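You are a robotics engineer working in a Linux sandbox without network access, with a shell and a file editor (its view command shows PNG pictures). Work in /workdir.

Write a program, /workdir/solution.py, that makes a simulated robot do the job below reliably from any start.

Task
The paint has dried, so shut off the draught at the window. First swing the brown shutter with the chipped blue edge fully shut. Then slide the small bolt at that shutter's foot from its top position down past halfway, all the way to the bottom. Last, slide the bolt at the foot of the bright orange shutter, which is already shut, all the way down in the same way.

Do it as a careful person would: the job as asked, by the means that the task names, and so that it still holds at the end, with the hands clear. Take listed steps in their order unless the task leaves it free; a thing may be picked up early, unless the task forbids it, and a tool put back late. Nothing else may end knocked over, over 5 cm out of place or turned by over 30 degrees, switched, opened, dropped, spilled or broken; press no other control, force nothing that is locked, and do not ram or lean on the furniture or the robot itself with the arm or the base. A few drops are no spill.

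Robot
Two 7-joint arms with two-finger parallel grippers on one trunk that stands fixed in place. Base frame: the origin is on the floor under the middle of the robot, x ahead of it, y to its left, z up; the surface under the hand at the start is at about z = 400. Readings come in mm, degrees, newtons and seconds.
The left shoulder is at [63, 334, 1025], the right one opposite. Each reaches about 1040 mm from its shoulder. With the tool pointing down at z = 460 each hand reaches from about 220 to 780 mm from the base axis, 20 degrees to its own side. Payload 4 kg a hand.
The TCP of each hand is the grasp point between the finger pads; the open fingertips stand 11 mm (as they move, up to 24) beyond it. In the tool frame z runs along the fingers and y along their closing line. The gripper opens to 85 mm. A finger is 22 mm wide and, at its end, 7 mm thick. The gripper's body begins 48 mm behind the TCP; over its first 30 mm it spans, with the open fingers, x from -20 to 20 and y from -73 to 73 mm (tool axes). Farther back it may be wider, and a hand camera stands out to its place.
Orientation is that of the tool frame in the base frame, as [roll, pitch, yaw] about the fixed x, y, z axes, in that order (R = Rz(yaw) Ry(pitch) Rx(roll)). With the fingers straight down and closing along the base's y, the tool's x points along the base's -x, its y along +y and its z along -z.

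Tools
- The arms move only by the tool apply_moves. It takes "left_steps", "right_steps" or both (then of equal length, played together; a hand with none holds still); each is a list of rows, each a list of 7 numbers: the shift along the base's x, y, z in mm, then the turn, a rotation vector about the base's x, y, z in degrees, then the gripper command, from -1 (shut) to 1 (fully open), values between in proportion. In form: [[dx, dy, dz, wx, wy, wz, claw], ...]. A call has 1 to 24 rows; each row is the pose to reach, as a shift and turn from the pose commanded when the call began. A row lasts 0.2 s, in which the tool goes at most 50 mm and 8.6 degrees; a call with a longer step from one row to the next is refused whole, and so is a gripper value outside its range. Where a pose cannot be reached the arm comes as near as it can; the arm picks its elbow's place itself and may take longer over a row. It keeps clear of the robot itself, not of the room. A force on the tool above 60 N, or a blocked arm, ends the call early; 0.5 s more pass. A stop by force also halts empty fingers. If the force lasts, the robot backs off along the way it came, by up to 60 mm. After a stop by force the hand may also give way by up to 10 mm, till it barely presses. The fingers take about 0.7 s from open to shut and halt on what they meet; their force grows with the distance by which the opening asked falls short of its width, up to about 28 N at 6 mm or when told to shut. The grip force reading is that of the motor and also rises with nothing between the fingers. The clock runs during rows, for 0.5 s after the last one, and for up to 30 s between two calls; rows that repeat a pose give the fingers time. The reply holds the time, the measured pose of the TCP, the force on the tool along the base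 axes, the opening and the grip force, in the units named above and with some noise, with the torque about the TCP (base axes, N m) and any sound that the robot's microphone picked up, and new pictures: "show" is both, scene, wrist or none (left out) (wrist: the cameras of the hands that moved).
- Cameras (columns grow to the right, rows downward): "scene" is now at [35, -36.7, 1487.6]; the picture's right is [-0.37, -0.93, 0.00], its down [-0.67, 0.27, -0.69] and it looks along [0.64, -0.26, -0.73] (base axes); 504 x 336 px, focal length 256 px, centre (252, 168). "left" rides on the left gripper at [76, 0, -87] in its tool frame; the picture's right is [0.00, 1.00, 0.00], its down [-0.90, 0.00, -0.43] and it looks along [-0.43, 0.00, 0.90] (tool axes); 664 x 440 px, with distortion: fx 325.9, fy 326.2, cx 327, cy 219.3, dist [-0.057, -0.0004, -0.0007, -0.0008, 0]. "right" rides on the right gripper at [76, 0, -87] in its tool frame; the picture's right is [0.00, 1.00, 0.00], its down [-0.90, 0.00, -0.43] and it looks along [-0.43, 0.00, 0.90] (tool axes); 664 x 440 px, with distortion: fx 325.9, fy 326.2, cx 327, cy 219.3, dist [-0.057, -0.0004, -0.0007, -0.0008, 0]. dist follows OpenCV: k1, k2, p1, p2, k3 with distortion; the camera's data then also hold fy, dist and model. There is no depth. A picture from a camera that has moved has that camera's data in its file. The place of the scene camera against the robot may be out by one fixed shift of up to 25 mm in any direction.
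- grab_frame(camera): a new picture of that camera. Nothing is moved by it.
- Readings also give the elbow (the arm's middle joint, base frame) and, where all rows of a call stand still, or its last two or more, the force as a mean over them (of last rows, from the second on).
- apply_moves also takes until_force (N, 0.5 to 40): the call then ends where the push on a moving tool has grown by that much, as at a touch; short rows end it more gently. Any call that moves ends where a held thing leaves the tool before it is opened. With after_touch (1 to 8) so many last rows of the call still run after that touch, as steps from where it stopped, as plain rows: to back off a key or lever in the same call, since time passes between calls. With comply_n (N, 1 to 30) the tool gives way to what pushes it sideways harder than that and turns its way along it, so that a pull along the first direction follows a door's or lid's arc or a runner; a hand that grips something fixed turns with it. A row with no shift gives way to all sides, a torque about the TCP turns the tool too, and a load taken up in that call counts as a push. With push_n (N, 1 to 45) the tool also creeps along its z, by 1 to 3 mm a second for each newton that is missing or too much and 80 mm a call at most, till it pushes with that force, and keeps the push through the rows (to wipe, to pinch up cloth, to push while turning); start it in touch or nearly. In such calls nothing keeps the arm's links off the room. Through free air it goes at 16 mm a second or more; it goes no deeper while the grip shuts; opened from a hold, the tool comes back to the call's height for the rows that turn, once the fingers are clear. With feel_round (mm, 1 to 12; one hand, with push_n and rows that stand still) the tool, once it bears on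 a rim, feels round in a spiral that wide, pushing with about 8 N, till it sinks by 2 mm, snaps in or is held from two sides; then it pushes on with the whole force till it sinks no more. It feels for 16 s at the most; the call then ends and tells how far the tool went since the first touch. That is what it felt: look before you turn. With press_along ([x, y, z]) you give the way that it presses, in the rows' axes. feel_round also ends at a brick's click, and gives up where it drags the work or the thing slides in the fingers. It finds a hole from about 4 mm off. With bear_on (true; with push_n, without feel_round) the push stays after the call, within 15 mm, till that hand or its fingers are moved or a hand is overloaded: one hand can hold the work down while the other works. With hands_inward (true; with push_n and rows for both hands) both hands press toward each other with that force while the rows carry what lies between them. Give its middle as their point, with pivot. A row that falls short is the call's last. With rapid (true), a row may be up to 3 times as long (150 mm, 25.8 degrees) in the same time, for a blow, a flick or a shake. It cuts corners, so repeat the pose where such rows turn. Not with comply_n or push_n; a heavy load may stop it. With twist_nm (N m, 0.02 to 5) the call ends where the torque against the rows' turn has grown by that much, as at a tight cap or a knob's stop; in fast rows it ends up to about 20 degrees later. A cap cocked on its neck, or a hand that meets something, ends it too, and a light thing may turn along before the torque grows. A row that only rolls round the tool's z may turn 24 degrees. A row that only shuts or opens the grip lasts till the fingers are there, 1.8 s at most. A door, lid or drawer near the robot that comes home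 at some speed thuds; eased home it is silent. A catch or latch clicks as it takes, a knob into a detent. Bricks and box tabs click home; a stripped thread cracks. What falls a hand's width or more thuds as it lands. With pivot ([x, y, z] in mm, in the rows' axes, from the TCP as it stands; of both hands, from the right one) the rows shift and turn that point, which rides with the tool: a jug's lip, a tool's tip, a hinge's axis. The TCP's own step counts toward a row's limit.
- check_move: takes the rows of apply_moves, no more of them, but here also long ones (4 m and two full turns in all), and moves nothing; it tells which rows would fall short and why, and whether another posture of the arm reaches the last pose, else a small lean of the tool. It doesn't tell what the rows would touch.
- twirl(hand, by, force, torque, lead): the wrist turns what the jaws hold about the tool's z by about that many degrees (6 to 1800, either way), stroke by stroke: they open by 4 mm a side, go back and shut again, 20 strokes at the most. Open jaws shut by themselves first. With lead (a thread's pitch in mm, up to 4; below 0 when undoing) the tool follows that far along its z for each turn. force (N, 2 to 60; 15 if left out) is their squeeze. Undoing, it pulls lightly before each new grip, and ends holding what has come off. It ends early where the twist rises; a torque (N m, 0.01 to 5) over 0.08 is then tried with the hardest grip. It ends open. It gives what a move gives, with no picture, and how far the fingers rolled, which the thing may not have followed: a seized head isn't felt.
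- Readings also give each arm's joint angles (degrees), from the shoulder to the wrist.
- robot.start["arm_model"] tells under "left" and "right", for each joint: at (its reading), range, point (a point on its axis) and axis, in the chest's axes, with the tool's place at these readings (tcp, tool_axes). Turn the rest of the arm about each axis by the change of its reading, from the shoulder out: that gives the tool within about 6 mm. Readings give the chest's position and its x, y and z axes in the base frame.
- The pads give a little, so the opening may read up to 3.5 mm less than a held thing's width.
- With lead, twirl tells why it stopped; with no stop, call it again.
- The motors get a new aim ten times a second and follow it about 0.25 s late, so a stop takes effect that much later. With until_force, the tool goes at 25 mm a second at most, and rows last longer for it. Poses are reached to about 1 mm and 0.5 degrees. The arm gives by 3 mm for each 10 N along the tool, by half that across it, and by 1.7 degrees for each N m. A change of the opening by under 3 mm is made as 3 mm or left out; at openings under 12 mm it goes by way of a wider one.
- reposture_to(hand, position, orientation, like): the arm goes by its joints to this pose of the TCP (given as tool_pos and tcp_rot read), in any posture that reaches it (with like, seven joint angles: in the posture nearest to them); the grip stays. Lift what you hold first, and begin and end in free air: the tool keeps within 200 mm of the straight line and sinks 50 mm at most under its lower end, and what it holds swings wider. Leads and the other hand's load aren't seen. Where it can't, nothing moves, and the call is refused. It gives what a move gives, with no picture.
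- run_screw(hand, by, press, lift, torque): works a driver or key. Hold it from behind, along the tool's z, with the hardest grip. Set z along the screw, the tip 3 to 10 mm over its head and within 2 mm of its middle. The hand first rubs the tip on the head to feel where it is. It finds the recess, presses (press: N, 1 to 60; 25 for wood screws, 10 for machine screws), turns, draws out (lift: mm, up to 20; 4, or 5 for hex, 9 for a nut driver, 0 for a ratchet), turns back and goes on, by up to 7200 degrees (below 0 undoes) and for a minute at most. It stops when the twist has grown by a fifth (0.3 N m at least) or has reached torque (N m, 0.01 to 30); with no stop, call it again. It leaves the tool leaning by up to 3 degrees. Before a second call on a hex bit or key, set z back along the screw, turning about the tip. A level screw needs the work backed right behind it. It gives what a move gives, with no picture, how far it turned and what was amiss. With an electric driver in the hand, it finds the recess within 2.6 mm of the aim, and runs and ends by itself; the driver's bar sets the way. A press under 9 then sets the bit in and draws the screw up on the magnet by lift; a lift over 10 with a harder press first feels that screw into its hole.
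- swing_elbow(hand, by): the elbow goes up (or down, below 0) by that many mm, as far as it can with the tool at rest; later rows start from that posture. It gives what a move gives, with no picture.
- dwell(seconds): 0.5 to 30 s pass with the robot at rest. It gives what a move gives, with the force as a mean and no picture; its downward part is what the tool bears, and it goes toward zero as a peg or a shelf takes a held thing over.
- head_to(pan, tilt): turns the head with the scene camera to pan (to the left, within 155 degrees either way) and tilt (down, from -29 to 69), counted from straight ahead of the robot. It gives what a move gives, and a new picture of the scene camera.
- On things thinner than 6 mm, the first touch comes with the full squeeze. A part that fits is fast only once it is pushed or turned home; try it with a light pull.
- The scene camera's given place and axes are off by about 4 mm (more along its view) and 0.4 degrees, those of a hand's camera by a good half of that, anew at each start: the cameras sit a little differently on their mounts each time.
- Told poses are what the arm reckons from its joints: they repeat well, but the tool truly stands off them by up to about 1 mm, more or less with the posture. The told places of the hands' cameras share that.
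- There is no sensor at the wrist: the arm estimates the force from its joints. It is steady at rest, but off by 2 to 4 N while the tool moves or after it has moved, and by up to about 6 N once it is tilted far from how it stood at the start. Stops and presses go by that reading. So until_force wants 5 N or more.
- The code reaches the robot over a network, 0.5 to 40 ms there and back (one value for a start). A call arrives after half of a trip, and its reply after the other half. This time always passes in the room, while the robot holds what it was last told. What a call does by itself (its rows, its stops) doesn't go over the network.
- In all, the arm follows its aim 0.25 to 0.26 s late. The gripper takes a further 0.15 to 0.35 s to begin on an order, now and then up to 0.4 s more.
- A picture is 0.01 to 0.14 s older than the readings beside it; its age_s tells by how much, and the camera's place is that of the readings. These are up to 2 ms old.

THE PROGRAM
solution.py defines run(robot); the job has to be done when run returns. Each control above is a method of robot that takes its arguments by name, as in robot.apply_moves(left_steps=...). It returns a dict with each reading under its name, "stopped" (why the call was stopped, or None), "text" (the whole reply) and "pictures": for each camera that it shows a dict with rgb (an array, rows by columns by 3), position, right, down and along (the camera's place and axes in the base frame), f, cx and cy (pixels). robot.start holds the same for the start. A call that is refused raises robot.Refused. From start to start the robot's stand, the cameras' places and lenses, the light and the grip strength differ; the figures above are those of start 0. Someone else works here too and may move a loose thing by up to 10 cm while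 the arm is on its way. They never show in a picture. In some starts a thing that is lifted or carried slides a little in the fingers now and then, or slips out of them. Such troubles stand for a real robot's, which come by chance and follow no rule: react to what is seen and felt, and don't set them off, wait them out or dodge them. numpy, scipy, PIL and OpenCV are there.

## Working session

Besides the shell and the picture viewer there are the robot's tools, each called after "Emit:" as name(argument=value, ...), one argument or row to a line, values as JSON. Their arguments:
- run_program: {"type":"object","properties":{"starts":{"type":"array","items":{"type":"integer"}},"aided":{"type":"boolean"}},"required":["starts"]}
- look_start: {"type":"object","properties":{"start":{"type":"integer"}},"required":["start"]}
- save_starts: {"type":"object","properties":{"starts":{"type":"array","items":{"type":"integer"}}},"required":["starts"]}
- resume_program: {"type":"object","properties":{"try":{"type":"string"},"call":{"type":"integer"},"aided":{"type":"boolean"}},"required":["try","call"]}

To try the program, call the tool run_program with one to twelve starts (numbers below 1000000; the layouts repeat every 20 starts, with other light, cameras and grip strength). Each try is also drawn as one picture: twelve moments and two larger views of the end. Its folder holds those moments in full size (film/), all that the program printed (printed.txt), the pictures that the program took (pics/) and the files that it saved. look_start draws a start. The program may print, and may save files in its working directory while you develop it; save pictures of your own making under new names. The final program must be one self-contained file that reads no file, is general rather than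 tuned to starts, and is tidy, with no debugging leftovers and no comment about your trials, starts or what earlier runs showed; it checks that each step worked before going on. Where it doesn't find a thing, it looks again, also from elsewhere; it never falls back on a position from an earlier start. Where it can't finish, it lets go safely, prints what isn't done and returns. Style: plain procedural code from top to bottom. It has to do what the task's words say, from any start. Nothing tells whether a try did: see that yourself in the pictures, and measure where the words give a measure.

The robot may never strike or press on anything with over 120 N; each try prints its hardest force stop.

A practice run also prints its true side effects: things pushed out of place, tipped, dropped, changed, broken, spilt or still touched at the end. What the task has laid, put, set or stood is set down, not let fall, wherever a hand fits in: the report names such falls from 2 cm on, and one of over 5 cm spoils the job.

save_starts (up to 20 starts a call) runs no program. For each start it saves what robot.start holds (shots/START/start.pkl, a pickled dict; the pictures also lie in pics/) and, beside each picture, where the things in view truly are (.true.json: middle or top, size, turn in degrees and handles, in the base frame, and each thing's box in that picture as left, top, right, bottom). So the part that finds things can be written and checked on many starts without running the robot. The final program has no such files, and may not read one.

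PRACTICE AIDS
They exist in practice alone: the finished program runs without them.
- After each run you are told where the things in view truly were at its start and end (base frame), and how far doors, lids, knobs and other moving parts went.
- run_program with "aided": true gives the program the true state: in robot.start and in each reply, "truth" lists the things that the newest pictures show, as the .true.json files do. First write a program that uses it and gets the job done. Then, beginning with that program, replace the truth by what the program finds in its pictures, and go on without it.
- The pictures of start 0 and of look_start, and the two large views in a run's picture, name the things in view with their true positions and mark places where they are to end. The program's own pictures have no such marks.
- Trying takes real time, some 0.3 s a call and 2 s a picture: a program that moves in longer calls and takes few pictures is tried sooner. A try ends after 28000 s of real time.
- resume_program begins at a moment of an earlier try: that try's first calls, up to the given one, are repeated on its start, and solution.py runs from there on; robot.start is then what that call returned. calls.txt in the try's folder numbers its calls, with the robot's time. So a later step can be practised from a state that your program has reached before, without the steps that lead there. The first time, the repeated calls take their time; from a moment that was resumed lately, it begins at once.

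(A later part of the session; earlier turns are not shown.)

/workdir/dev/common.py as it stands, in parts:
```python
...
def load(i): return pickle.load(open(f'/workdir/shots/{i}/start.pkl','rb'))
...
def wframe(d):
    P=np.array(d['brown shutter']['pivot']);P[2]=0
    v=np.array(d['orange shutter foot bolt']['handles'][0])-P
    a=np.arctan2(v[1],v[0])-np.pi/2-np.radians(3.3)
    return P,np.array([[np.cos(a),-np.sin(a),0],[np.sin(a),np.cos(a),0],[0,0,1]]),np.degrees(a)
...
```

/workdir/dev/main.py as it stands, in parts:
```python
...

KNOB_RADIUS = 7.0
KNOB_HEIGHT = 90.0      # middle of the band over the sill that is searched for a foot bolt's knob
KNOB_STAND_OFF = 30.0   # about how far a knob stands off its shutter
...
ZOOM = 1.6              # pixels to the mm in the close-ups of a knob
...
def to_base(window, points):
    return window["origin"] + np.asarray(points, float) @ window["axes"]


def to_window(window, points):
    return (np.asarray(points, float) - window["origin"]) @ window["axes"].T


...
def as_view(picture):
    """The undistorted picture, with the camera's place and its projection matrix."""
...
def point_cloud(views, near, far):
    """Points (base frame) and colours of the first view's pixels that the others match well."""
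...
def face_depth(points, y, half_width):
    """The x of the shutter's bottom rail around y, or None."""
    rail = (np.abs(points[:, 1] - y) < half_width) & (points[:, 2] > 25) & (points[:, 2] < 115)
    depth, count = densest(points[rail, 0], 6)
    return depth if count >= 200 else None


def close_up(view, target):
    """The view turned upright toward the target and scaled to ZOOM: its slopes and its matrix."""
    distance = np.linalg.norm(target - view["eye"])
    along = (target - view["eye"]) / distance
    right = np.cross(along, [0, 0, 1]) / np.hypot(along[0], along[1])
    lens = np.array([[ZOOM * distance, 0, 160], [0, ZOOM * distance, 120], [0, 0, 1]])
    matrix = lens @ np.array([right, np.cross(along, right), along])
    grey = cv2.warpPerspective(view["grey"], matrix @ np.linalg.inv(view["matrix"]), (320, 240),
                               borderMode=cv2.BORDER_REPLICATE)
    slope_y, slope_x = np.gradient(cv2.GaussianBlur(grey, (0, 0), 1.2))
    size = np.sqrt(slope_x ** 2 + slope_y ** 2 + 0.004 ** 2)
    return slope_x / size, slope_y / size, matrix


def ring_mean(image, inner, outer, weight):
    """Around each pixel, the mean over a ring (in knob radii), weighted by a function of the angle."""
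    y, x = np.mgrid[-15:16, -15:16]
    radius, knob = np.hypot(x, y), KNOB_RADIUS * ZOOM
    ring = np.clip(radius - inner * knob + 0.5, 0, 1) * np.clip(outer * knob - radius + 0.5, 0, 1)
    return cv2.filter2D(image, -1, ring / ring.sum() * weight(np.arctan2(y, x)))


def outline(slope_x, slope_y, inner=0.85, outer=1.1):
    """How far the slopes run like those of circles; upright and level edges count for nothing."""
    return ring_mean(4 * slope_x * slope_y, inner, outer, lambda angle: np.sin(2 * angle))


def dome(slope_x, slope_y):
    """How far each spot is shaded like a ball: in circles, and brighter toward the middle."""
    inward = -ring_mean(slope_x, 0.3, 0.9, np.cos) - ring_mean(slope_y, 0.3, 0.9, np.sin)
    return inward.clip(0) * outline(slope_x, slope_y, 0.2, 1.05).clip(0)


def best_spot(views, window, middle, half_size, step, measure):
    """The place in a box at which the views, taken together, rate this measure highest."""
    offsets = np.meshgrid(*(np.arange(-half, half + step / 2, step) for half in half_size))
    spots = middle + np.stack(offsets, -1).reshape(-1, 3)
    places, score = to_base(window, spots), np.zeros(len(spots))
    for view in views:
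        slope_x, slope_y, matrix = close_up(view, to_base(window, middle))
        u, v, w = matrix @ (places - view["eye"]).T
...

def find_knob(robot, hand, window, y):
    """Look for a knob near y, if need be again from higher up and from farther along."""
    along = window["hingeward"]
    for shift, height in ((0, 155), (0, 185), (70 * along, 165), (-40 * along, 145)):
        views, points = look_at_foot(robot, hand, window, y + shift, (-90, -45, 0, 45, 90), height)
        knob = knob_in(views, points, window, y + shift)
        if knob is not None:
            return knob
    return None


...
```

```bash
cd /workdir/dev; python - <<'E'
s=open('main.py').read()
a=s.index('def close_up(');b=s.index('def find_knob(')
s=s[:a]+'''def close_up(view, target):
    """The view turned upright toward the target and scaled to ZOOM there, and its matrix."""
    distance = np.linalg.norm(target - view["eye"])
    along = (target - view["eye"]) / distance
    right = np.cross(along, [0, 0, 1]) / np.hypot(along[0], along[1])
    lens = np.array([[ZOOM * distance, 0, 160], [0, ZOOM * distance, 120], [0, 0, 1]])
    matrix = lens @ np.array([right, np.cross(along, right), along])
    warp = matrix @ np.linalg.inv(view["matrix"])
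    return cv2.warpPerspective(view["grey"], warp, (320, 240), borderMode=cv2.BORDER_REPLICATE), matrix


def slopes(image, faint):
    """Directions of the image's slope as complex numbers, shortened where the slope is faint."""
    down, right = np.gradient(image)
    return (right + 1j * down) / np.sqrt(right ** 2 + down ** 2 + faint ** 2)


def radial_mean(directions, inner, outer, power):
    """How well the directions in a ring (in knob radii) round each pixel point away from it.

    With power 2, pointing toward the pixel counts the same.
    """
    y, x = np.mgrid[-14:15, -14:15]
    radius, angle, knob = np.hypot(x, y), power * np.arctan2(y, x), KNOB_RADIUS * ZOOM
    ring = np.clip(radius - inner * knob + 0.5, 0, 1) * np.clip(outer * knob - radius + 0.5, 0, 1)
    field = directions ** power
    return (cv2.filter2D(field.real, -1, ring * np.cos(angle))
            + cv2.filter2D(field.imag, -1, ring * np.sin(angle))) / ring.sum()


def ball_cues(views, window, middle, half_size, step):
    """Places in a box, and how far all views show a ball at each: a round outline, a domed shading."""
    offsets = np.meshgrid(*(np.arange(-half, half + step / 2, step) for half in half_size))
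    spots = middle + np.stack(offsets, -1).reshape(-1, 3)
    places, cues = to_base(window, spots), np.zeros((2, len(spots)))
    for view in views:
        grey, matrix = close_up(view, to_base(window, middle))
        fine, coarse = cv2.GaussianBlur(grey, (0, 0), 1.0), cv2.GaussianBlur(grey, (0, 0), 2.2)
        outline = radial_mean(slopes(fine - coarse, 0.008), 0.92, 1.08, 2)
        dome = -radial_mean(slopes(fine, 0.004), 0.3, 0.95, 1)
        u, v, w = matrix @ (places - view["eye"]).T
        cues += [ndimage.map_coordinates(cue, [v / w, u / w], order=1) for cue in (outline, dome.clip(0))]
    return spots, *(cues / len(views))


def knob_in(views, points, window, y):
    """The middle of the ball that stands off the shutter's foot near y, or None."""
    face = face_depth(points, y, 100)
    if face is None:
        return None
    middle = np.array([face - KNOB_STAND_OFF, y, KNOB_HEIGHT])
    spots, outline, dome = ball_cues(views, window, middle, (8, 60, 46), 1)
    likeness = outline * dome
    if likeness.max() < 0.11:
        return None
    spots, outline, _ = ball_cues(views, window, spots[likeness.argmax()], (4, 3, 3), 0.5)
    return spots[outline.argmax()]


'''+s[b:]
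s=s.replace('KNOB_RADIUS = 7.0','KNOB_RADIUS = 6.7')
open('main.py','w').write(s)
E
cat > t17.py <<'E'
from common import *
import main as M,glob
np.set_printoptions(precision=2)
for f in sorted(glob.glob('../runs/009_start*/pics.pkl')+glob.glob('../runs/010_start*/pics.pkl')):
    PI,T=pickle.load(open(f,'rb'));P,R,a=wframe(T);w={'yaw':a,'axes':R.T,'origin':P+[0,0,720]}
    V=lambda t:[M.as_view(p) for p in PI if p['tag']==t];line=f[12:-9].ljust(10)
    for tag,y,z in(('brown down',356,67),('brown near',356,92),('orange down',774,67),('orange near',774,92)):
        v=V(tag);X,_=M.point_cloud([v[2],v[1],v[3]],120,400);Q=M.to_window(w,X)
        face=M.face_depth(Q,y,100);s,o,d=M.ball_cues(v,w,np.array([face-30,y+20,90]),(8,60,46),1);far=np.linalg.norm((s-[0,y,z])[:,1:],axis=1)>12
        k=M.knob_in(v,Q,w,y+20)
        line+=' | %.2f %.2f %s'%((o*d)[~far].max(),(o*d)[far].max(),None if k is None else (k-[-44,y,z]).round(1))
    print(line)
E
time python t17.py
cat > wrap.py <<'E'


# ---- development wrapper
import pickle as _pk, time as _tm
np.set_printoptions(precision=1,suppress=True,linewidth=220)
_LOG=[];_PICS=[]
def _log(*a): _LOG.append(' '.join(str(x) for x in a))
class _Spy:
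    def __init__(s,r): s._r=r; s.start=r.start; s.Refused=r.Refused; s.peak=0
    def __getattr__(s,n):
        def f(**k):
            try: r=getattr(s._r,n)(**k)
            except s.Refused as e: _log(n,'REFUSED',e); print('REFUSED',n,e); raise
            if n=='grab_frame': _PICS.append(r['pictures'][k['camera']])
            elif n=='check_move': _log(n,r['text'])
            else:
                h=k.get('hand') or ('left' if 'left_steps' in k else 'right')
                _log(n[:5],h,'t',r['time'],r[h+'_tool_pos'],'F',r[h+'_ft_force'],'J',r[h+'_joint angles'],'E',r[h+'_elbow'],{a:b for a,b in k.items() if a in('until_force','like')},(r['stopped'] or '')[:90],[l for l in r['text'].split('\n') if 'reach' in l or 'sound' in l or 'heard' in l])
            return r
        return f
def _trace(name,show):
    g=globals()[name]
    def f(*a,**k):
        o=g(*a,**k); _log('##',name,show(o,a)); return o
    globals()[name]=f
_trace('survey',lambda o,a:o);_trace('blue_edge',lambda o,a:o);_trace('orange_span',lambda o,a:o);_trace('face_depth',lambda o,a:o)
_trace('ball_cues',lambda o,a:'%.3f %.3f'%((o[1]*o[2]).max(),o[1].max()));_trace('knob_in',lambda o,a:None if o is None else (o,to_base(a[2],o)));_trace('press_knob',lambda o,a:o)
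_run=run
def run(robot):
    try: _run(_Spy(robot))
    finally:
        _pk.dump(_PICS,open('pics.pkl','wb')); open('log.txt','w').write('\n'.join(_LOG))
E
cd ..; cat dev/main.py dev/wrap.py > solution.py
```

```text
start17    | 0.22 0.06 [-2.5 -0.5  3. ] | 0.14 0.05 [-2.5 -1.   3. ] | 0.36 0.08 [-2.9 -0.5  3. ] | 0.31 0.07 [-3.1  0.   2.5]
start3     | 0.25 0.07 [ 0.7 -2.5  2.5] | 0.13 0.05 [ 0.2 -2.5  3. ] | 0.35 0.06 [-1.7 -3.   2.5] | 0.31 0.06 [-1.7 -3.   2.5]
start10    | 0.24 0.07 [ 0.1 -1.5 -1. ] | 0.17 0.06 [ 0.3 -1.5 -1.5] | 0.34 0.07 [ 4.1  0.5 -2. ] | 0.31 0.06 [ 4.4  0.5 -2. ]
start1009  | 0.24 0.06 [-3.3  0.   1.5] | 0.14 0.05 [-3.3 -0.5  1.5] | 0.38 0.07 [ 1.8 -3.  -0.5] | 0.27 0.05 [ 1.5 -3.  -0.5]
start1016  | 0.25 0.05 [ 1.5 -2.5 -3.5] | 0.15 0.05 [ 1.  -2.  -3.5] | 0.37 0.07 [-6.4  2.   0.5] | 0.29 0.07 [-6.5  2.   0.5]
start37    | 0.25 0.07 [ 1.8 -2.   1.5] | 0.14 0.05 [ 1.7 -1.5  1.5] | 0.37 0.08 [ 0.9 -1.   1. ] | 0.31 0.06 [ 1.1 -1.   1. ]
start6     | 0.26 0.05 [1.  0.5 0.5] | 0.13 0.05 [-0.9 -0.5  1.5] | 0.36 0.07 [ 0.7 -1.   0.5] | 0.34 0.06 [ 0.5 -1.   0. ]
start7     | 0.25 0.06 [-6.3 -0.5  1.5] | 0.16 0.06 [-6.2 -0.5  1. ] | 0.37 0.07 [ 2.5  1.  -1. ] | 0.31 0.05 [ 2.1  1.  -1. ]
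start8     | 0.25 0.07 [-2.4  1.5  4. ] | 0.14 0.05 [-2.4  1.5  4. ] | 0.35 0.08 [-1.8 -0.5  1.5] | 0.31 0.07 [-1.8 -0.5  1.5]
start9     | 0.25 0.06 [-0.9  2.   2. ] | 0.15 0.06 [-1.3  2.   2. ] | 0.38 0.06 [-1.3  2.  -2.5] | 0.31 0.06 [-1.5  1.5 -2.5]
real	0m45.262s
user	1m5.500s
sys	0m5.130s
```

```bash
cd /workdir && cat dev/main.py && cat dev/wrap.py && ls runs | tail
```

```text
"""Shut the brown shutter, then slide down its foot bolt and that of the orange shutter.

All is done with the shut fingertips. Places at the window are given in its own frame (mm):
x into the wall from the face of the shut shutters, y to the left, z up from the sill.
"""
import cv2
import numpy as np
from scipy import ndimage
from scipy.spatial.transform import Rotation

SIDE = {"left": 1, "right": -1}
SHUT = -1.0             # gripper command
TIP = 24.0              # the shut fingertips stand this far beyond the TCP
DIP = 55.0              # degrees below level that the fingers point while working
GUARD = 15.0            # N; ends a move close to the window that should meet nothing
MAX_PUSH = 42.0         # N; the most that is put on a bolt

KNOB_RADIUS = 6.7
KNOB_HEIGHT = 90.0      # middle of the band over the sill that is searched for a foot bolt's knob
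KNOB_STAND_OFF = 30.0   # about how far a knob stands off its shutter
LEAST_TRAVEL = 16.0     # a bolt that stops sooner is stuck, not home
ZOOM = 1.6              # pixels to the mm in the close-ups of a knob

readings = {}


class NotDone(Exception):
    """A step that could not be carried out."""


# ---------------------------------------------------------------- frames

def yaw_axes(yaw):
    """Rows: ahead, left and up for this heading."""
    return Rotation.from_euler("z", yaw, degrees=True).as_matrix().T


def to_base(window, points):
    return window["origin"] + np.asarray(points, float) @ window["axes"]


def to_window(window, points):
    return (np.asarray(points, float) - window["origin"]) @ window["axes"].T


def shoulder(hand):
    return np.array([63.0, 334.0 * SIDE[hand], 1025.0])


def pointing(heading, dip):
    """Fingers along the heading, dip degrees below level, with the camera on the near side."""
    return Rotation.from_euler("xyz", [180, 90 - dip, heading + 180], degrees=True)


def working_pose(window, tip):
    """Position and rotation of the TCP that put the fingertips at this place of the window."""
    rotation = pointing(window["yaw"], DIP)
    return to_base(window, tip) - rotation.apply([0, 0, TIP]), rotation


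# ---------------------------------------------------------------- moving

def pose(hand):
    rotation = Rotation.from_euler("xyz", readings[hand + "_tcp_rot"], degrees=True)
    return np.array(readings[hand + "_tool_pos"], float), rotation


def tip_place(hand, window):
    position, rotation = pose(hand)
    return to_window(window, position + rotation.apply([0, 0, TIP]))


def way_to(hand, position, rotation):
    """Shift and turn from where the hand is to this pose."""
    here, facing = pose(hand)
    return np.concatenate([position - here, (rotation * facing.inv()).as_rotvec(degrees=True)])


def as_rows(ways):
    return [[*map(float, way), SHUT] for way in ways]


def play(robot, hand, ways, **options):
    """Run these rows; tells whether a force ended them early."""
    readings.update(robot.apply_moves(**{hand + "_steps": as_rows(ways)}, **options))
    return readings["stopped"] is not None


def move(robot, hand, position, rotation, step=35.0, **options):
    """Go straight to a pose and settle there; tells whether a force ended the move early."""
    way = way_to(hand, position, rotation)
    count = int(max(np.linalg.norm(way[:3]) / step, np.linalg.norm(way[3:]) / 7)) + 1
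    for done in range(0, count, 22):
        rows = min(22, count - done)
        shares = [*range(1, rows + 1)] + [rows, rows] * (done + rows == count)
        if play(robot, hand, [way * share / count for share in shares], **options):
            return True
    return False


def reach(robot, hand, window, tip, slack=5.0, **options):
    """Bring the fingertips through free air to a place at the window."""
    if move(robot, hand, *working_pose(window, tip), **options):
        raise NotDone(f"the {hand} hand met something on its way")
    if np.linalg.norm(tip_place(hand, window) - tip) > slack:
        raise NotDone(f"the {hand} arm could not reach its place")


def by_shoulder(hand, bearing):
    """A place close to the body, where the hanging hand has room to spin."""
    return shoulder(hand) + np.array([250.0, 0.0, 175.0]) @ yaw_axes(bearing)


def tuck(robot, hand):
    """Draw the hand in toward its shoulder, fingers down."""
    position, rotation = pose(hand)
    out, across = position - shoulder(hand), rotation.apply([0, 1, 0])
    bearing = np.degrees(np.arctan2(out[1], out[0]))
    heading = np.degrees(np.arctan2(-across[0], across[1]))
    move(robot, hand, by_shoulder(hand, bearing), pointing(heading, 90))


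def make_ready(robot, window, places):
    """Pick the arm nearest to these places and give it a posture from which it reaches them."""
    hand = min(SIDE, key=lambda h: np.linalg.norm(to_base(window, places[0]) - shoulder(h)))
    for either in SIDE:
        tuck(robot, either)
    inward = SIDE[hand] * (to_window(window, shoulder(hand))[1] - places[0][1])
    # The last joint works near one end of its range or the other, by the side that the work is on.
    for wind in (1, -1) if inward > -40 else (-1, 1):
        bearing = window["yaw"] - SIDE[hand] * wind * 45
        try:
            readings.update(robot.reposture_to(
                hand=hand, position=by_shoulder(hand, bearing).tolist(),
                orientation=pointing(window["yaw"], 90).as_euler("xyz", degrees=True).tolist(),
                like=[float(-SIDE[hand] * bearing), -10, 0, 85, 0, 105, wind * 135]))
        except robot.Refused:
            continue
        if readings["stopped"]:
            raise NotDone(f"the {hand} arm met something while changing its posture")
        rows = as_rows(way_to(hand, *working_pose(window, place)) for place in places)
        if f"{hand} hand would fall short" not in robot.check_move(**{hand + "_steps": rows}):
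            return hand
    raise NotDone(f"the {hand} arm has no posture for this step")


# ---------------------------------------------------------------- seeing in depth

def as_view(picture):
    """The undistorted picture, with the camera's place and its projection matrix."""
    lens = np.array([[picture["f"], 0, picture["cx"]],
                     [0, picture.get("fy", picture["f"]), picture["cy"]], [0, 0, 1]])
    rgb = cv2.undistort(picture["rgb"], lens, np.array(picture.get("dist", np.zeros(5)), float))
    rgb = rgb.astype(np.float32)
    return {"colour": np.log(cv2.GaussianBlur(rgb, (0, 0), 1) + 4), "grey": np.log(rgb.mean(2) + 10),
            "eye": np.array(picture["position"], float),
            "matrix": lens @ np.array([picture["right"], picture["down"], picture["along"]])}


def take_view(robot, hand):
    return as_view(robot.grab_frame(camera=hand)["pictures"][hand])


def pixel_rays(view):
    rows, columns = np.indices(view["grey"].shape)
    return np.dstack([columns, rows, np.ones_like(rows)]) @ np.linalg.inv(view["matrix"]).T


def point_cloud(views, near, far):
    """Points (base frame) and colours of the first view's pixels that the others match well."""
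    def patch(image):
        return cv2.blur(image, (11, 11))

    first = views[0]
    details = [cv2.GaussianBlur(v["grey"], (0, 0), 0.8) - cv2.GaussianBlur(v["grey"], (0, 0), 4)
               for v in views]
    own, own_power = details[0], patch(details[0] ** 2)
    nearness = np.linspace(1 / far, 1 / near, 110)
    match = np.zeros((len(nearness), *own.shape), np.float32)
    for view, detail in zip(views[1:], details[1:]):
        turn = view["matrix"] @ np.linalg.inv(first["matrix"])
        parallax = np.outer(view["matrix"] @ (first["eye"] - view["eye"]), [0, 0, 1])
        for level, amount in enumerate(nearness):
            other = cv2.warpPerspective(detail, turn + amount * parallax, own.shape[::-1],
                                        flags=cv2.INTER_LINEAR | cv2.WARP_INVERSE_MAP)
            match[level] += patch(own * other) / np.sqrt(own_power * patch(other ** 2) + 1e-10)
    best = match.argmax(0).clip(1, len(nearness) - 2)
    before, peak, after = (np.take_along_axis(match, best[None] + k, 0)[0] for k in (-1, 0, 1))
    sure = (peak > 0.8 * (len(views) - 1)) & (peak > before) & (peak > after)
    between = 0.5 * (before - after)[sure] / (before - 2 * peak + after)[sure]
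    depth = 1 / (nearness[best[sure]] + (nearness[1] - nearness[0]) * between)
    return first["eye"] + pixel_rays(first)[sure] * depth[:, None], first["colour"][sure]


def densest(values, width):
    """The middle of the most crowded stretch of this width, and how many values lie in it."""
    if len(values) == 0:
        return 0.0, 0
    values = np.sort(values)
    counts = np.searchsorted(values, values + width) - np.arange(len(values))
    first = counts.argmax()
    return np.median(values[first:first + counts[first]]), counts[first]


# ---------------------------------------------------------------- finding the window

def rough_heading(start):
    """The hand that sees most of the painted shutters, and the direction in which it sees them."""
    heading = start["head pan, tilt"][0]
    hand, most = "left" if heading >= 0 else "right", 1000
    for camera in SIDE:
        view = as_view(start["pictures"][camera])
        red, green, blue = cv2.GaussianBlur(view["colour"], (0, 0), 2).transpose(2, 0, 1)
        paint = (green - blue > 0.3) & (red - green > 0.35) & (red > np.log(100))
        paint = cv2.morphologyEx(paint.astype(np.uint8), cv2.MORPH_OPEN, np.ones((25, 25))) > 0
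        if paint.sum() > most:
            ray = pixel_rays(view)[paint].mean(0)
            hand, most, heading = camera, paint.sum(), np.degrees(np.arctan2(ray[1], ray[0]))
    return hand, heading


def window_frame(points, heading):
    """The frame given by the sill and the plane of the shut shutters, or None."""
    sill, count = densest(points[:, 2], 10)
    above = points[points[:, 2] > sill + 35]
    if min(count, len(above)) < 3000:
        return None
    yaw = max(heading + np.arange(-70, 71), key=lambda a: densest(above[::10] @ yaw_axes(a)[0], 16)[1])
    x, y, _ = (above @ yaw_axes(yaw).T).T
    flat = np.abs(x - densest(x, 16)[0]) < 14
    if flat.sum() < 3000:
        return None
    yaw -= np.degrees(np.arctan(np.polyfit(y[flat], x[flat], 1)[0]))
    axes = yaw_axes(yaw)
    depth = np.median(above[flat] @ axes[0])
    return {"yaw": float(yaw), "axes": axes, "origin": np.array([depth, 0, sill]) @ axes}


def orange_span(points, colours):
    """From where to where along the wall the most orange of the shut shutters reaches, or None."""
    face = (np.abs(points[:, 0]) < 14) & (points[:, 2] > 35) & (colours[:, 0] > np.log(80))
    strip = np.floor(points[face, 1] / 10)
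    warmth = colours[face, 1] - colours[face, 2]
    strips, counts = np.unique(strip, return_counts=True)
    strips = strips[counts >= 15]
    if len(strips) < 25:
        return None
    tone = ndimage.median_filter([np.median(warmth[strip == s]) for s in strips], 5)
    labels, _ = ndimage.label(tone > np.sort(tone)[-10] - 0.06)
    orange = strips[labels == np.bincount(labels)[1:].argmax() + 1]
    span = 10 * np.array([orange[0], orange[-1] + 1])
    whole = strips[0] < orange[0] or strips[-1] > orange[-1]
    return span if whole and 200 < span[1] - span[0] < 600 else None


def blue_edge(points, colours):
    """The middle of the upright blue strip that stands out in front of the shut shutters, or None."""
    red, green, blue = colours.T
    found = points[(blue > red) & (green > red) & (blue > np.log(80))
                   & (points[:, 0] < -15) & (points[:, 2] > 35)]
    found = found[np.abs(found[:, 1] - densest(found[:, 1], 20)[0]) < 15]
    _, counts = np.unique(found[:, 2] // 10, return_counts=True)
    return np.median(found, axis=0) if (counts >= 10).sum() >= 6 else None


def survey(robot):
    """Find the window, the brown shutter's free edge and where to look for the two bolts."""
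    hand, heading = rough_heading(robot.start)
    tuck(robot, "right" if hand == "left" else "left")
    home = pose(hand)[0] - [0, 0, 60]
    for turn, shift in ((0, [0, 0, 0]), (0, [-30, 90, 0]), (0, [-30, -90, 30]),
                        (35, [-30, 0, 0]), (-35, [-30, 0, 0])):
        views = []
        for offset in ([0, 0, 0], [0, -50, 0], [0, 0, 60]):
            place = home + np.add(shift, offset) @ yaw_axes(heading)
            if move(robot, hand, place, pointing(heading + turn, 52)):
                raise NotDone(f"the {hand} hand met something while looking round")
            views.append(take_view(robot, hand))
        points, colours = point_cloud(views, 250, 1200)
        window = window_frame(points, heading + turn)
        if window is None:
            continue
        points = to_window(window, points)
        span, edge = orange_span(points, colours), blue_edge(points, colours)
        if span is None or edge is None:
            continue
        # The brown shutter's hinge lies away from the orange one; each bolt sits by a free edge.
        hingeward = np.sign(edge[1] - span.mean())
        far_side = span[1] if hingeward < 0 else span[0]
        window.update(edge=edge, hingeward=hingeward,
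                      brown_bolt=edge[1] + 20 * hingeward, orange_bolt=far_side + 20 * hingeward)
        return window
    raise NotDone("the shutters were not found")


# ---------------------------------------------------------------- finding a knob

def look_at_foot(robot, hand, window, y, sideways, height=155.0):
    """Close views of the shutters' foot from a row of places, and the points seen from its middle."""
    views = []
    for shift in sideways:
        reach(robot, hand, window, [-70, y + shift, height], slack=40, until_force=GUARD)
        views.append(take_view(robot, hand))
    middle = len(views) // 2
    points, _ = point_cloud([views[middle], views[middle - 1], views[middle + 1]], 120, 400)
    return views, to_window(window, points)


def face_depth(points, y, half_width):
    """The x of the shutter's bottom rail around y, or None."""
    rail = (np.abs(points[:, 1] - y) < half_width) & (points[:, 2] > 25) & (points[:, 2] < 115)
    depth, count = densest(points[rail, 0], 6)
    return depth if count >= 200 else None


def close_up(view, target):
    """The view turned upright toward the target and scaled to ZOOM there, and its matrix."""
    distance = np.linalg.norm(target - view["eye"])
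    along = (target - view["eye"]) / distance
    right = np.cross(along, [0, 0, 1]) / np.hypot(along[0], along[1])
    lens = np.array([[ZOOM * distance, 0, 160], [0, ZOOM * distance, 120], [0, 0, 1]])
    matrix = lens @ np.array([right, np.cross(along, right), along])
    warp = matrix @ np.linalg.inv(view["matrix"])
    return cv2.warpPerspective(view["grey"], warp, (320, 240), borderMode=cv2.BORDER_REPLICATE), matrix


def slopes(image, faint):
    """Directions of the image's slope as complex numbers, shortened where the slope is faint."""
    down, right = np.gradient(image)
    return (right + 1j * down) / np.sqrt(right ** 2 + down ** 2 + faint ** 2)


def radial_mean(directions, inner, outer, power):
    """How well the directions in a ring (in knob radii) round each pixel point away from it.

    With power 2, pointing toward the pixel counts the same.
    """
    y, x = np.mgrid[-14:15, -14:15]
    radius, angle, knob = np.hypot(x, y), power * np.arctan2(y, x), KNOB_RADIUS * ZOOM
    ring = np.clip(radius - inner * knob + 0.5, 0, 1) * np.clip(outer * knob - radius + 0.5, 0, 1)
    field = directions ** power
    return (cv2.filter2D(field.real, -1, ring * np.cos(angle))
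            + cv2.filter2D(field.imag, -1, ring * np.sin(angle))) / ring.sum()


def ball_cues(views, window, middle, half_size, step):
    """Places in a box, and how far all views show a ball at each: a round outline, a domed shading."""
    offsets = np.meshgrid(*(np.arange(-half, half + step / 2, step) for half in half_size))
    spots = middle + np.stack(offsets, -1).reshape(-1, 3)
    places, cues = to_base(window, spots), np.zeros((2, len(spots)))
    for view in views:
        grey, matrix = close_up(view, to_base(window, middle))
        fine, coarse = cv2.GaussianBlur(grey, (0, 0), 1.0), cv2.GaussianBlur(grey, (0, 0), 2.2)
        outline = radial_mean(slopes(fine - coarse, 0.008), 0.92, 1.08, 2)
        dome = -radial_mean(slopes(fine, 0.004), 0.3, 0.95, 1)
        u, v, w = matrix @ (places - view["eye"]).T
        cues += [ndimage.map_coordinates(cue, [v / w, u / w], order=1) for cue in (outline, dome.clip(0))]
    return spots, *(cues / len(views))


def knob_in(views, points, window, y):
    """The middle of the ball that stands off the shutter's foot near y, or None."""
    face = face_depth(points, y, 100)
    if face is None:
        return None
    middle = np.array([face - KNOB_STAND_OFF, y, KNOB_HEIGHT])
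    spots, outline, dome = ball_cues(views, window, middle, (8, 60, 46), 1)
    likeness = outline * dome
    if likeness.max() < 0.11:
        return None
    spots, outline, _ = ball_cues(views, window, spots[likeness.argmax()], (4, 3, 3), 0.5)
    return spots[outline.argmax()]


def find_knob(robot, hand, window, y):
    """Look for a knob near y, if need be again from higher up and from farther along."""
    along = window["hingeward"]
    for shift, height in ((0, 155), (0, 185), (70 * along, 165), (-40 * along, 145)):
        views, points = look_at_foot(robot, hand, window, y + shift, (-90, -45, 0, 45, 90), height)
        knob = knob_in(views, points, window, y + shift)
        if knob is not None:
            return knob
    return None


# ---------------------------------------------------------------- the steps

def shut_shutter(robot, hand, window, push_point):
    """Ease the brown shutter home, and see that it lies level with the orange one."""
    _, y, z = push_point
    edge, hingeward = window["edge"], window["hingeward"]
    reach(robot, hand, window, [edge[0] - 110, y, z])
    for force in (9, 18, 30):
        if not move(robot, hand, *working_pose(window, [-40, y, z]), step=5, until_force=force):
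            move(robot, hand, *working_pose(window, [25, y, z]), step=1.5, until_force=force)
        stop = tip_place(hand, window)[0]
        reach(robot, hand, window, [stop - 60, y, z], slack=15)
        if stop > -35:
            _, points = look_at_foot(robot, hand, window, edge[1] - 20 * hingeward, (-45, 0, 45))
            brown = face_depth(points, edge[1] + 55 * hingeward, 55)
            orange = face_depth(points, edge[1] - 125 * hingeward, 55)
            if brown is not None and orange is not None and brown > orange - 5:
                return
            reach(robot, hand, window, [-75, y, z], until_force=GUARD)
    raise NotDone("the brown shutter was not seen to come level with its neighbour")


def press_knob(robot, hand, window, knob, top):
    """Push a knob down with the fingertips; tells whether it ended on a firm stop well below top."""
    on_knob = np.array([-3.5, 0, 6.0])
    over = knob + on_knob + [0, 0, 12]
    reach(robot, hand, window, over - [30, 0, 0], until_force=GUARD)
    if move(robot, hand, *working_pose(window, over), step=2.5, until_force=7):
        move(robot, hand, *working_pose(window, tip_place(hand, window) - [5, 0, 0]))
    play(robot, hand, np.zeros((3, 6)))
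    unloaded = readings[hand + "_ft_force"][2]
    height = aimed_height = tip_place(hand, window)[2]
    sliding, seated = 0.0, False
    for _ in range(32):
        if play(robot, hand, [[0, 0, -3, 0, 0, 0]] * 3):
            raise NotDone(f"the {hand} hand was overloaded on the knob")
        aimed_height -= 3
        before, height = height, tip_place(hand, window)[2]
        push = readings[hand + "_ft_force"][2] - unloaded
        if before - height > 1.5:
            sliding = push
        travel = top + on_knob[2] - height
        seated = travel > LEAST_TRAVEL and push > max(26, sliding + 12)
        if seated or push > MAX_PUSH or travel > 40:
            break
    # The arm has given way under the push, so its aim is first raised to where the hand is.
    rise = height - aimed_height + 4
    play(robot, hand, [[0, 0, rise * share, 0, 0, 0] for share in (0.25, 0.5, 0.75, 1, 1)])
    reach(robot, hand, window, tip_place(hand, window) + [-35, 0, 20], slack=15)
    return seated


def lower_bolt(robot, hand, window, y):
    """Slide the foot bolt near y down to its stop, and see that it has stayed there."""
    reach(robot, hand, window, [-120, y, 175])
    knob = find_knob(robot, hand, window, y)
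    if knob is None:
        raise NotDone("the bolt's knob was not found")
    top = knob[2]
    for deeper in (0, 4, -4, 0):
        seated = press_knob(robot, hand, window, knob + [deeper, 0, 0], top)
        seen = find_knob(robot, hand, window, knob[1])
        if seated and (seen is None or seen[2] < top - LEAST_TRAVEL):
            return
        if seen is not None:
            knob, top = seen, max(top, seen[2])
    raise NotDone("the bolt did not go down to its stop")


def bolt_places(y):
    """The places that an arm has to reach for a bolt near y."""
    return [[-120, y, 175], [-30, y, 120], [-30, y, 50]]


def run(robot):
    readings.update(robot.start)
    to_do = ["shut the brown shutter", "slide its bolt down", "slide the orange shutter's bolt down"]
    try:
        window = survey(robot)

        push_point = [0, window["edge"][1] + 95 * window["hingeward"], 150]
        hand = make_ready(robot, window, [push_point] + bolt_places(window["brown_bolt"]))
        shut_shutter(robot, hand, window, push_point)
        print("Done:", to_do.pop(0))

        lower_bolt(robot, hand, window, window["brown_bolt"])
        print("Done:", to_do.pop(0))

        hand = make_ready(robot, window, bolt_places(window["orange_bolt"]))
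        lower_bolt(robot, hand, window, window["orange_bolt"])
        print("Done:", to_do.pop(0))
    except (NotDone, robot.Refused) as trouble:
        print(f"Stopped, as {trouble}. Not done: {'; '.join(to_do)}.")
    for hand in SIDE:
        tuck(robot, hand)


# ---- development wrapper
import pickle as _pk, time as _tm
np.set_printoptions(precision=1,suppress=True,linewidth=220)
_LOG=[];_PICS=[]
def _log(*a): _LOG.append(' '.join(str(x) for x in a))
class _Spy:
    def __init__(s,r): s._r=r; s.start=r.start; s.Refused=r.Refused; s.peak=0
    def __getattr__(s,n):
        def f(**k):
            try: r=getattr(s._r,n)(**k)
            except s.Refused as e: _log(n,'REFUSED',e); print('REFUSED',n,e); raise
            if n=='grab_frame': _PICS.append(r['pictures'][k['camera']])
            elif n=='check_move': _log(n,r['text'])
            else:
                h=k.get('hand') or ('left' if 'left_steps' in k else 'right')
                _log(n[:5],h,'t',r['time'],r[h+'_tool_pos'],'F',r[h+'_ft_force'],'J',r[h+'_joint angles'],'E',r[h+'_elbow'],{a:b for a,b in k.items() if a in('until_force','like')},(r['stopped'] or '')[:90],[l for l in r['text'].split('\n') if 'reach' in l or 'sound' in l or 'heard' in l])
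            return r
        return f
def _trace(name,show):
    g=globals()[name]
    def f(*a,**k):
        o=g(*a,**k); _log('##',name,show(o,a)); return o
    globals()[name]=f
_trace('survey',lambda o,a:o);_trace('blue_edge',lambda o,a:o);_trace('orange_span',lambda o,a:o);_trace('face_depth',lambda o,a:o)
_trace('ball_cues',lambda o,a:'%.3f %.3f'%((o[1]*o[2]).max(),o[1].max()));_trace('knob_in',lambda o,a:None if o is None else (o,to_base(a[2],o)));_trace('press_knob',lambda o,a:o)
_run=run
def run(robot):
    try: _run(_Spy(robot))
    finally:
        _pk.dump(_PICS,open('pics.pkl','wb')); open('log.txt','w').write('\n'.join(_LOG))
009_start17
009_start3
010_start10
010_start1009
010_start1016
010_start37
010_start6
010_start7
010_start8
010_start9
```

```bash
cd /workdir && cat dev/main.py dev/wrap.py > solution.py && python -c "import ast;ast.parse(open('solution.py').read())" && echo ok
```

```text
ok
```

Emit:
run_program(
  starts=[9,17,0],
)

```text
start 9: the program ran to its end; ended at 212 s after 120 calls; force stops 0; side effects: none; picture: runs/011_start9/film.png
truly, at the start (base frame, mm): brown shutter middle [779.0, -220.0, 1291.0], turned to 14.3 degrees (shut 0.0, open 72.0); brown shutter foot bolt middle [690.0, -64.0, 803.0], slid to 0.0 (shut 25.0, open 0.0); orange shutter foot bolt middle [727.0, 379.0, 803.0], slid to 0.0 (shut 25.0, open 0.0)
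truly, at the end (base frame, mm): brown shutter middle [822.0, -210.0, 1291.0], turned to -0.0 degrees (shut 0.0, open 72.0); brown shutter foot bolt middle [775.0, -36.0, 778.0], slid to 25.0 (shut 25.0, open 0.0); orange shutter foot bolt middle [727.0, 379.0, 778.0], slid to 25.0 (shut 25.0, open 0.0)
truly, parts that move: brown shutter turns from 0 (shut) to 72 (open) degrees: 14.3 at the start, -0 to 14.3 on the way, -0 at the end; brown shutter foot bolt slides from 25 (shut) to 0 (open) mm: 0 at the start, 0 to 25 on the way, 25 at the end; orange shutter foot bolt slides from 25 (shut) to 0 (open) mm: 0 at the start, 0 to 25 on the way, 25 at the end; bristles turns from 0 (shut) to 28 (open) degrees: 0.2 at the start, 0.2 to 0.2 on the way, 0.2 at the end
Done: shut the brown shutter
Done: slide its bolt down
Done: slide the orange shutter's bolt down

start 17: the program ran to its end; ended at 228 s after 122 calls; force stops 0; side effects: none; picture: runs/011_start17/film.png
truly, at the start (base frame, mm): brown shutter middle [782.0, 391.0, 1291.0], turned to 14.3 degrees (shut 0.0, open 72.0); brown shutter foot bolt middle [610.0, 443.0, 803.0], slid to 0.0 (shut 25.0, open 0.0); orange shutter foot bolt middle [332.0, 790.0, 803.0], slid to 0.0 (shut 25.0, open 0.0); orange shutter middle [471.0, 709.0, 1292.0], turned to 0.0 degrees (shut 0.0, open 100.0)
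truly, at the end (base frame, mm): brown shutter middle [806.0, 428.0, 1291.0], turned to -0.0 degrees (shut 0.0, open 72.0); brown shutter foot bolt middle [653.0, 522.0, 778.0], slid to 25.0 (shut 25.0, open 0.0); orange shutter foot bolt middle [332.0, 790.0, 778.0], slid to 25.0 (shut 25.0, open 0.0); orange shutter middle [471.0, 709.0, 1292.0], turned to -0.0 degrees (shut 0.0, open 100.0); dull red shutter middle [147.0, 980.0, 1291.0], turned to 0.0 degrees (shut 0.0, open 100.0)
truly, parts that move: brown shutter turns from 0 (shut) to 72 (open) degrees: 14.3 at the start, -0 to 14.3 on the way, -0 at the end; brown shutter foot bolt slides from 25 (shut) to 0 (open) mm: 0 at the start, 0 to 25 on the way, 25 at the end; orange shutter foot bolt slides from 25 (shut) to 0 (open) mm: 0 at the start, 0 to 25 on the way, 25 at the end; orange shutter turns from 0 (shut) to 100 (open) degrees: 0 at the start, 0 to 0 on the way, -0 at the end; dull red shutter turns from 0 (shut) to 100 (open) degrees: 0 at the start, 0 to 0 on the way, 0 at the end; bristles turns from 0 (shut) to 28 (open) degrees: 0.2 at the start, 0.2 to 0.2 on the way, 0.2 at the end
Done: shut the brown shutter
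Done: slide its bolt down
Done: slide the orange shutter's bolt down

start 0: the program ran to its end; ended at 203 s after 124 calls; force stops 0; side effects: none; picture: runs/011_start0/film.png
truly, at the start (base frame, mm): brown shutter middle [768.0, -421.0, 1291.0], turned to 14.3 degrees (shut 0.0, open 72.0); brown shutter foot bolt middle [709.0, -251.0, 803.0], slid to 0.0 (shut 25.0, open 0.0); orange shutter foot bolt middle [824.0, 178.0, 803.0], slid to 0.0 (shut 25.0, open 0.0)
truly, at the end (base frame, mm): brown shutter middle [813.0, -418.0, 1291.0], turned to -0.0 degrees (shut 0.0, open 72.0); brown shutter foot bolt middle [797.0, -239.0, 778.0], slid to 25.0 (shut 25.0, open 0.0); orange shutter foot bolt middle [824.0, 178.0, 778.0], slid to 25.0 (shut 25.0, open 0.0)
truly, parts that move: brown shutter turns from 0 (shut) to 72 (open) degrees: 14.3 at the start, -0 to 14.3 on the way, -0 at the end; brown shutter foot bolt slides from 25 (shut) to 0 (open) mm: 0 at the start, 0 to 25 on the way, 25 at the end; orange shutter foot bolt slides from 25 (shut) to 0 (open) mm: 0 at the start, 0 to 25 on the way, 25 at the end; bristles turns from 0 (shut) to 28 (open) degrees: 0.2 at the start, 0.2 to 0.2 on the way, 0.2 at the end
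Done: shut the brown shutter
Done: slide its bolt down
Done: slide the orange shutter's bolt down
```

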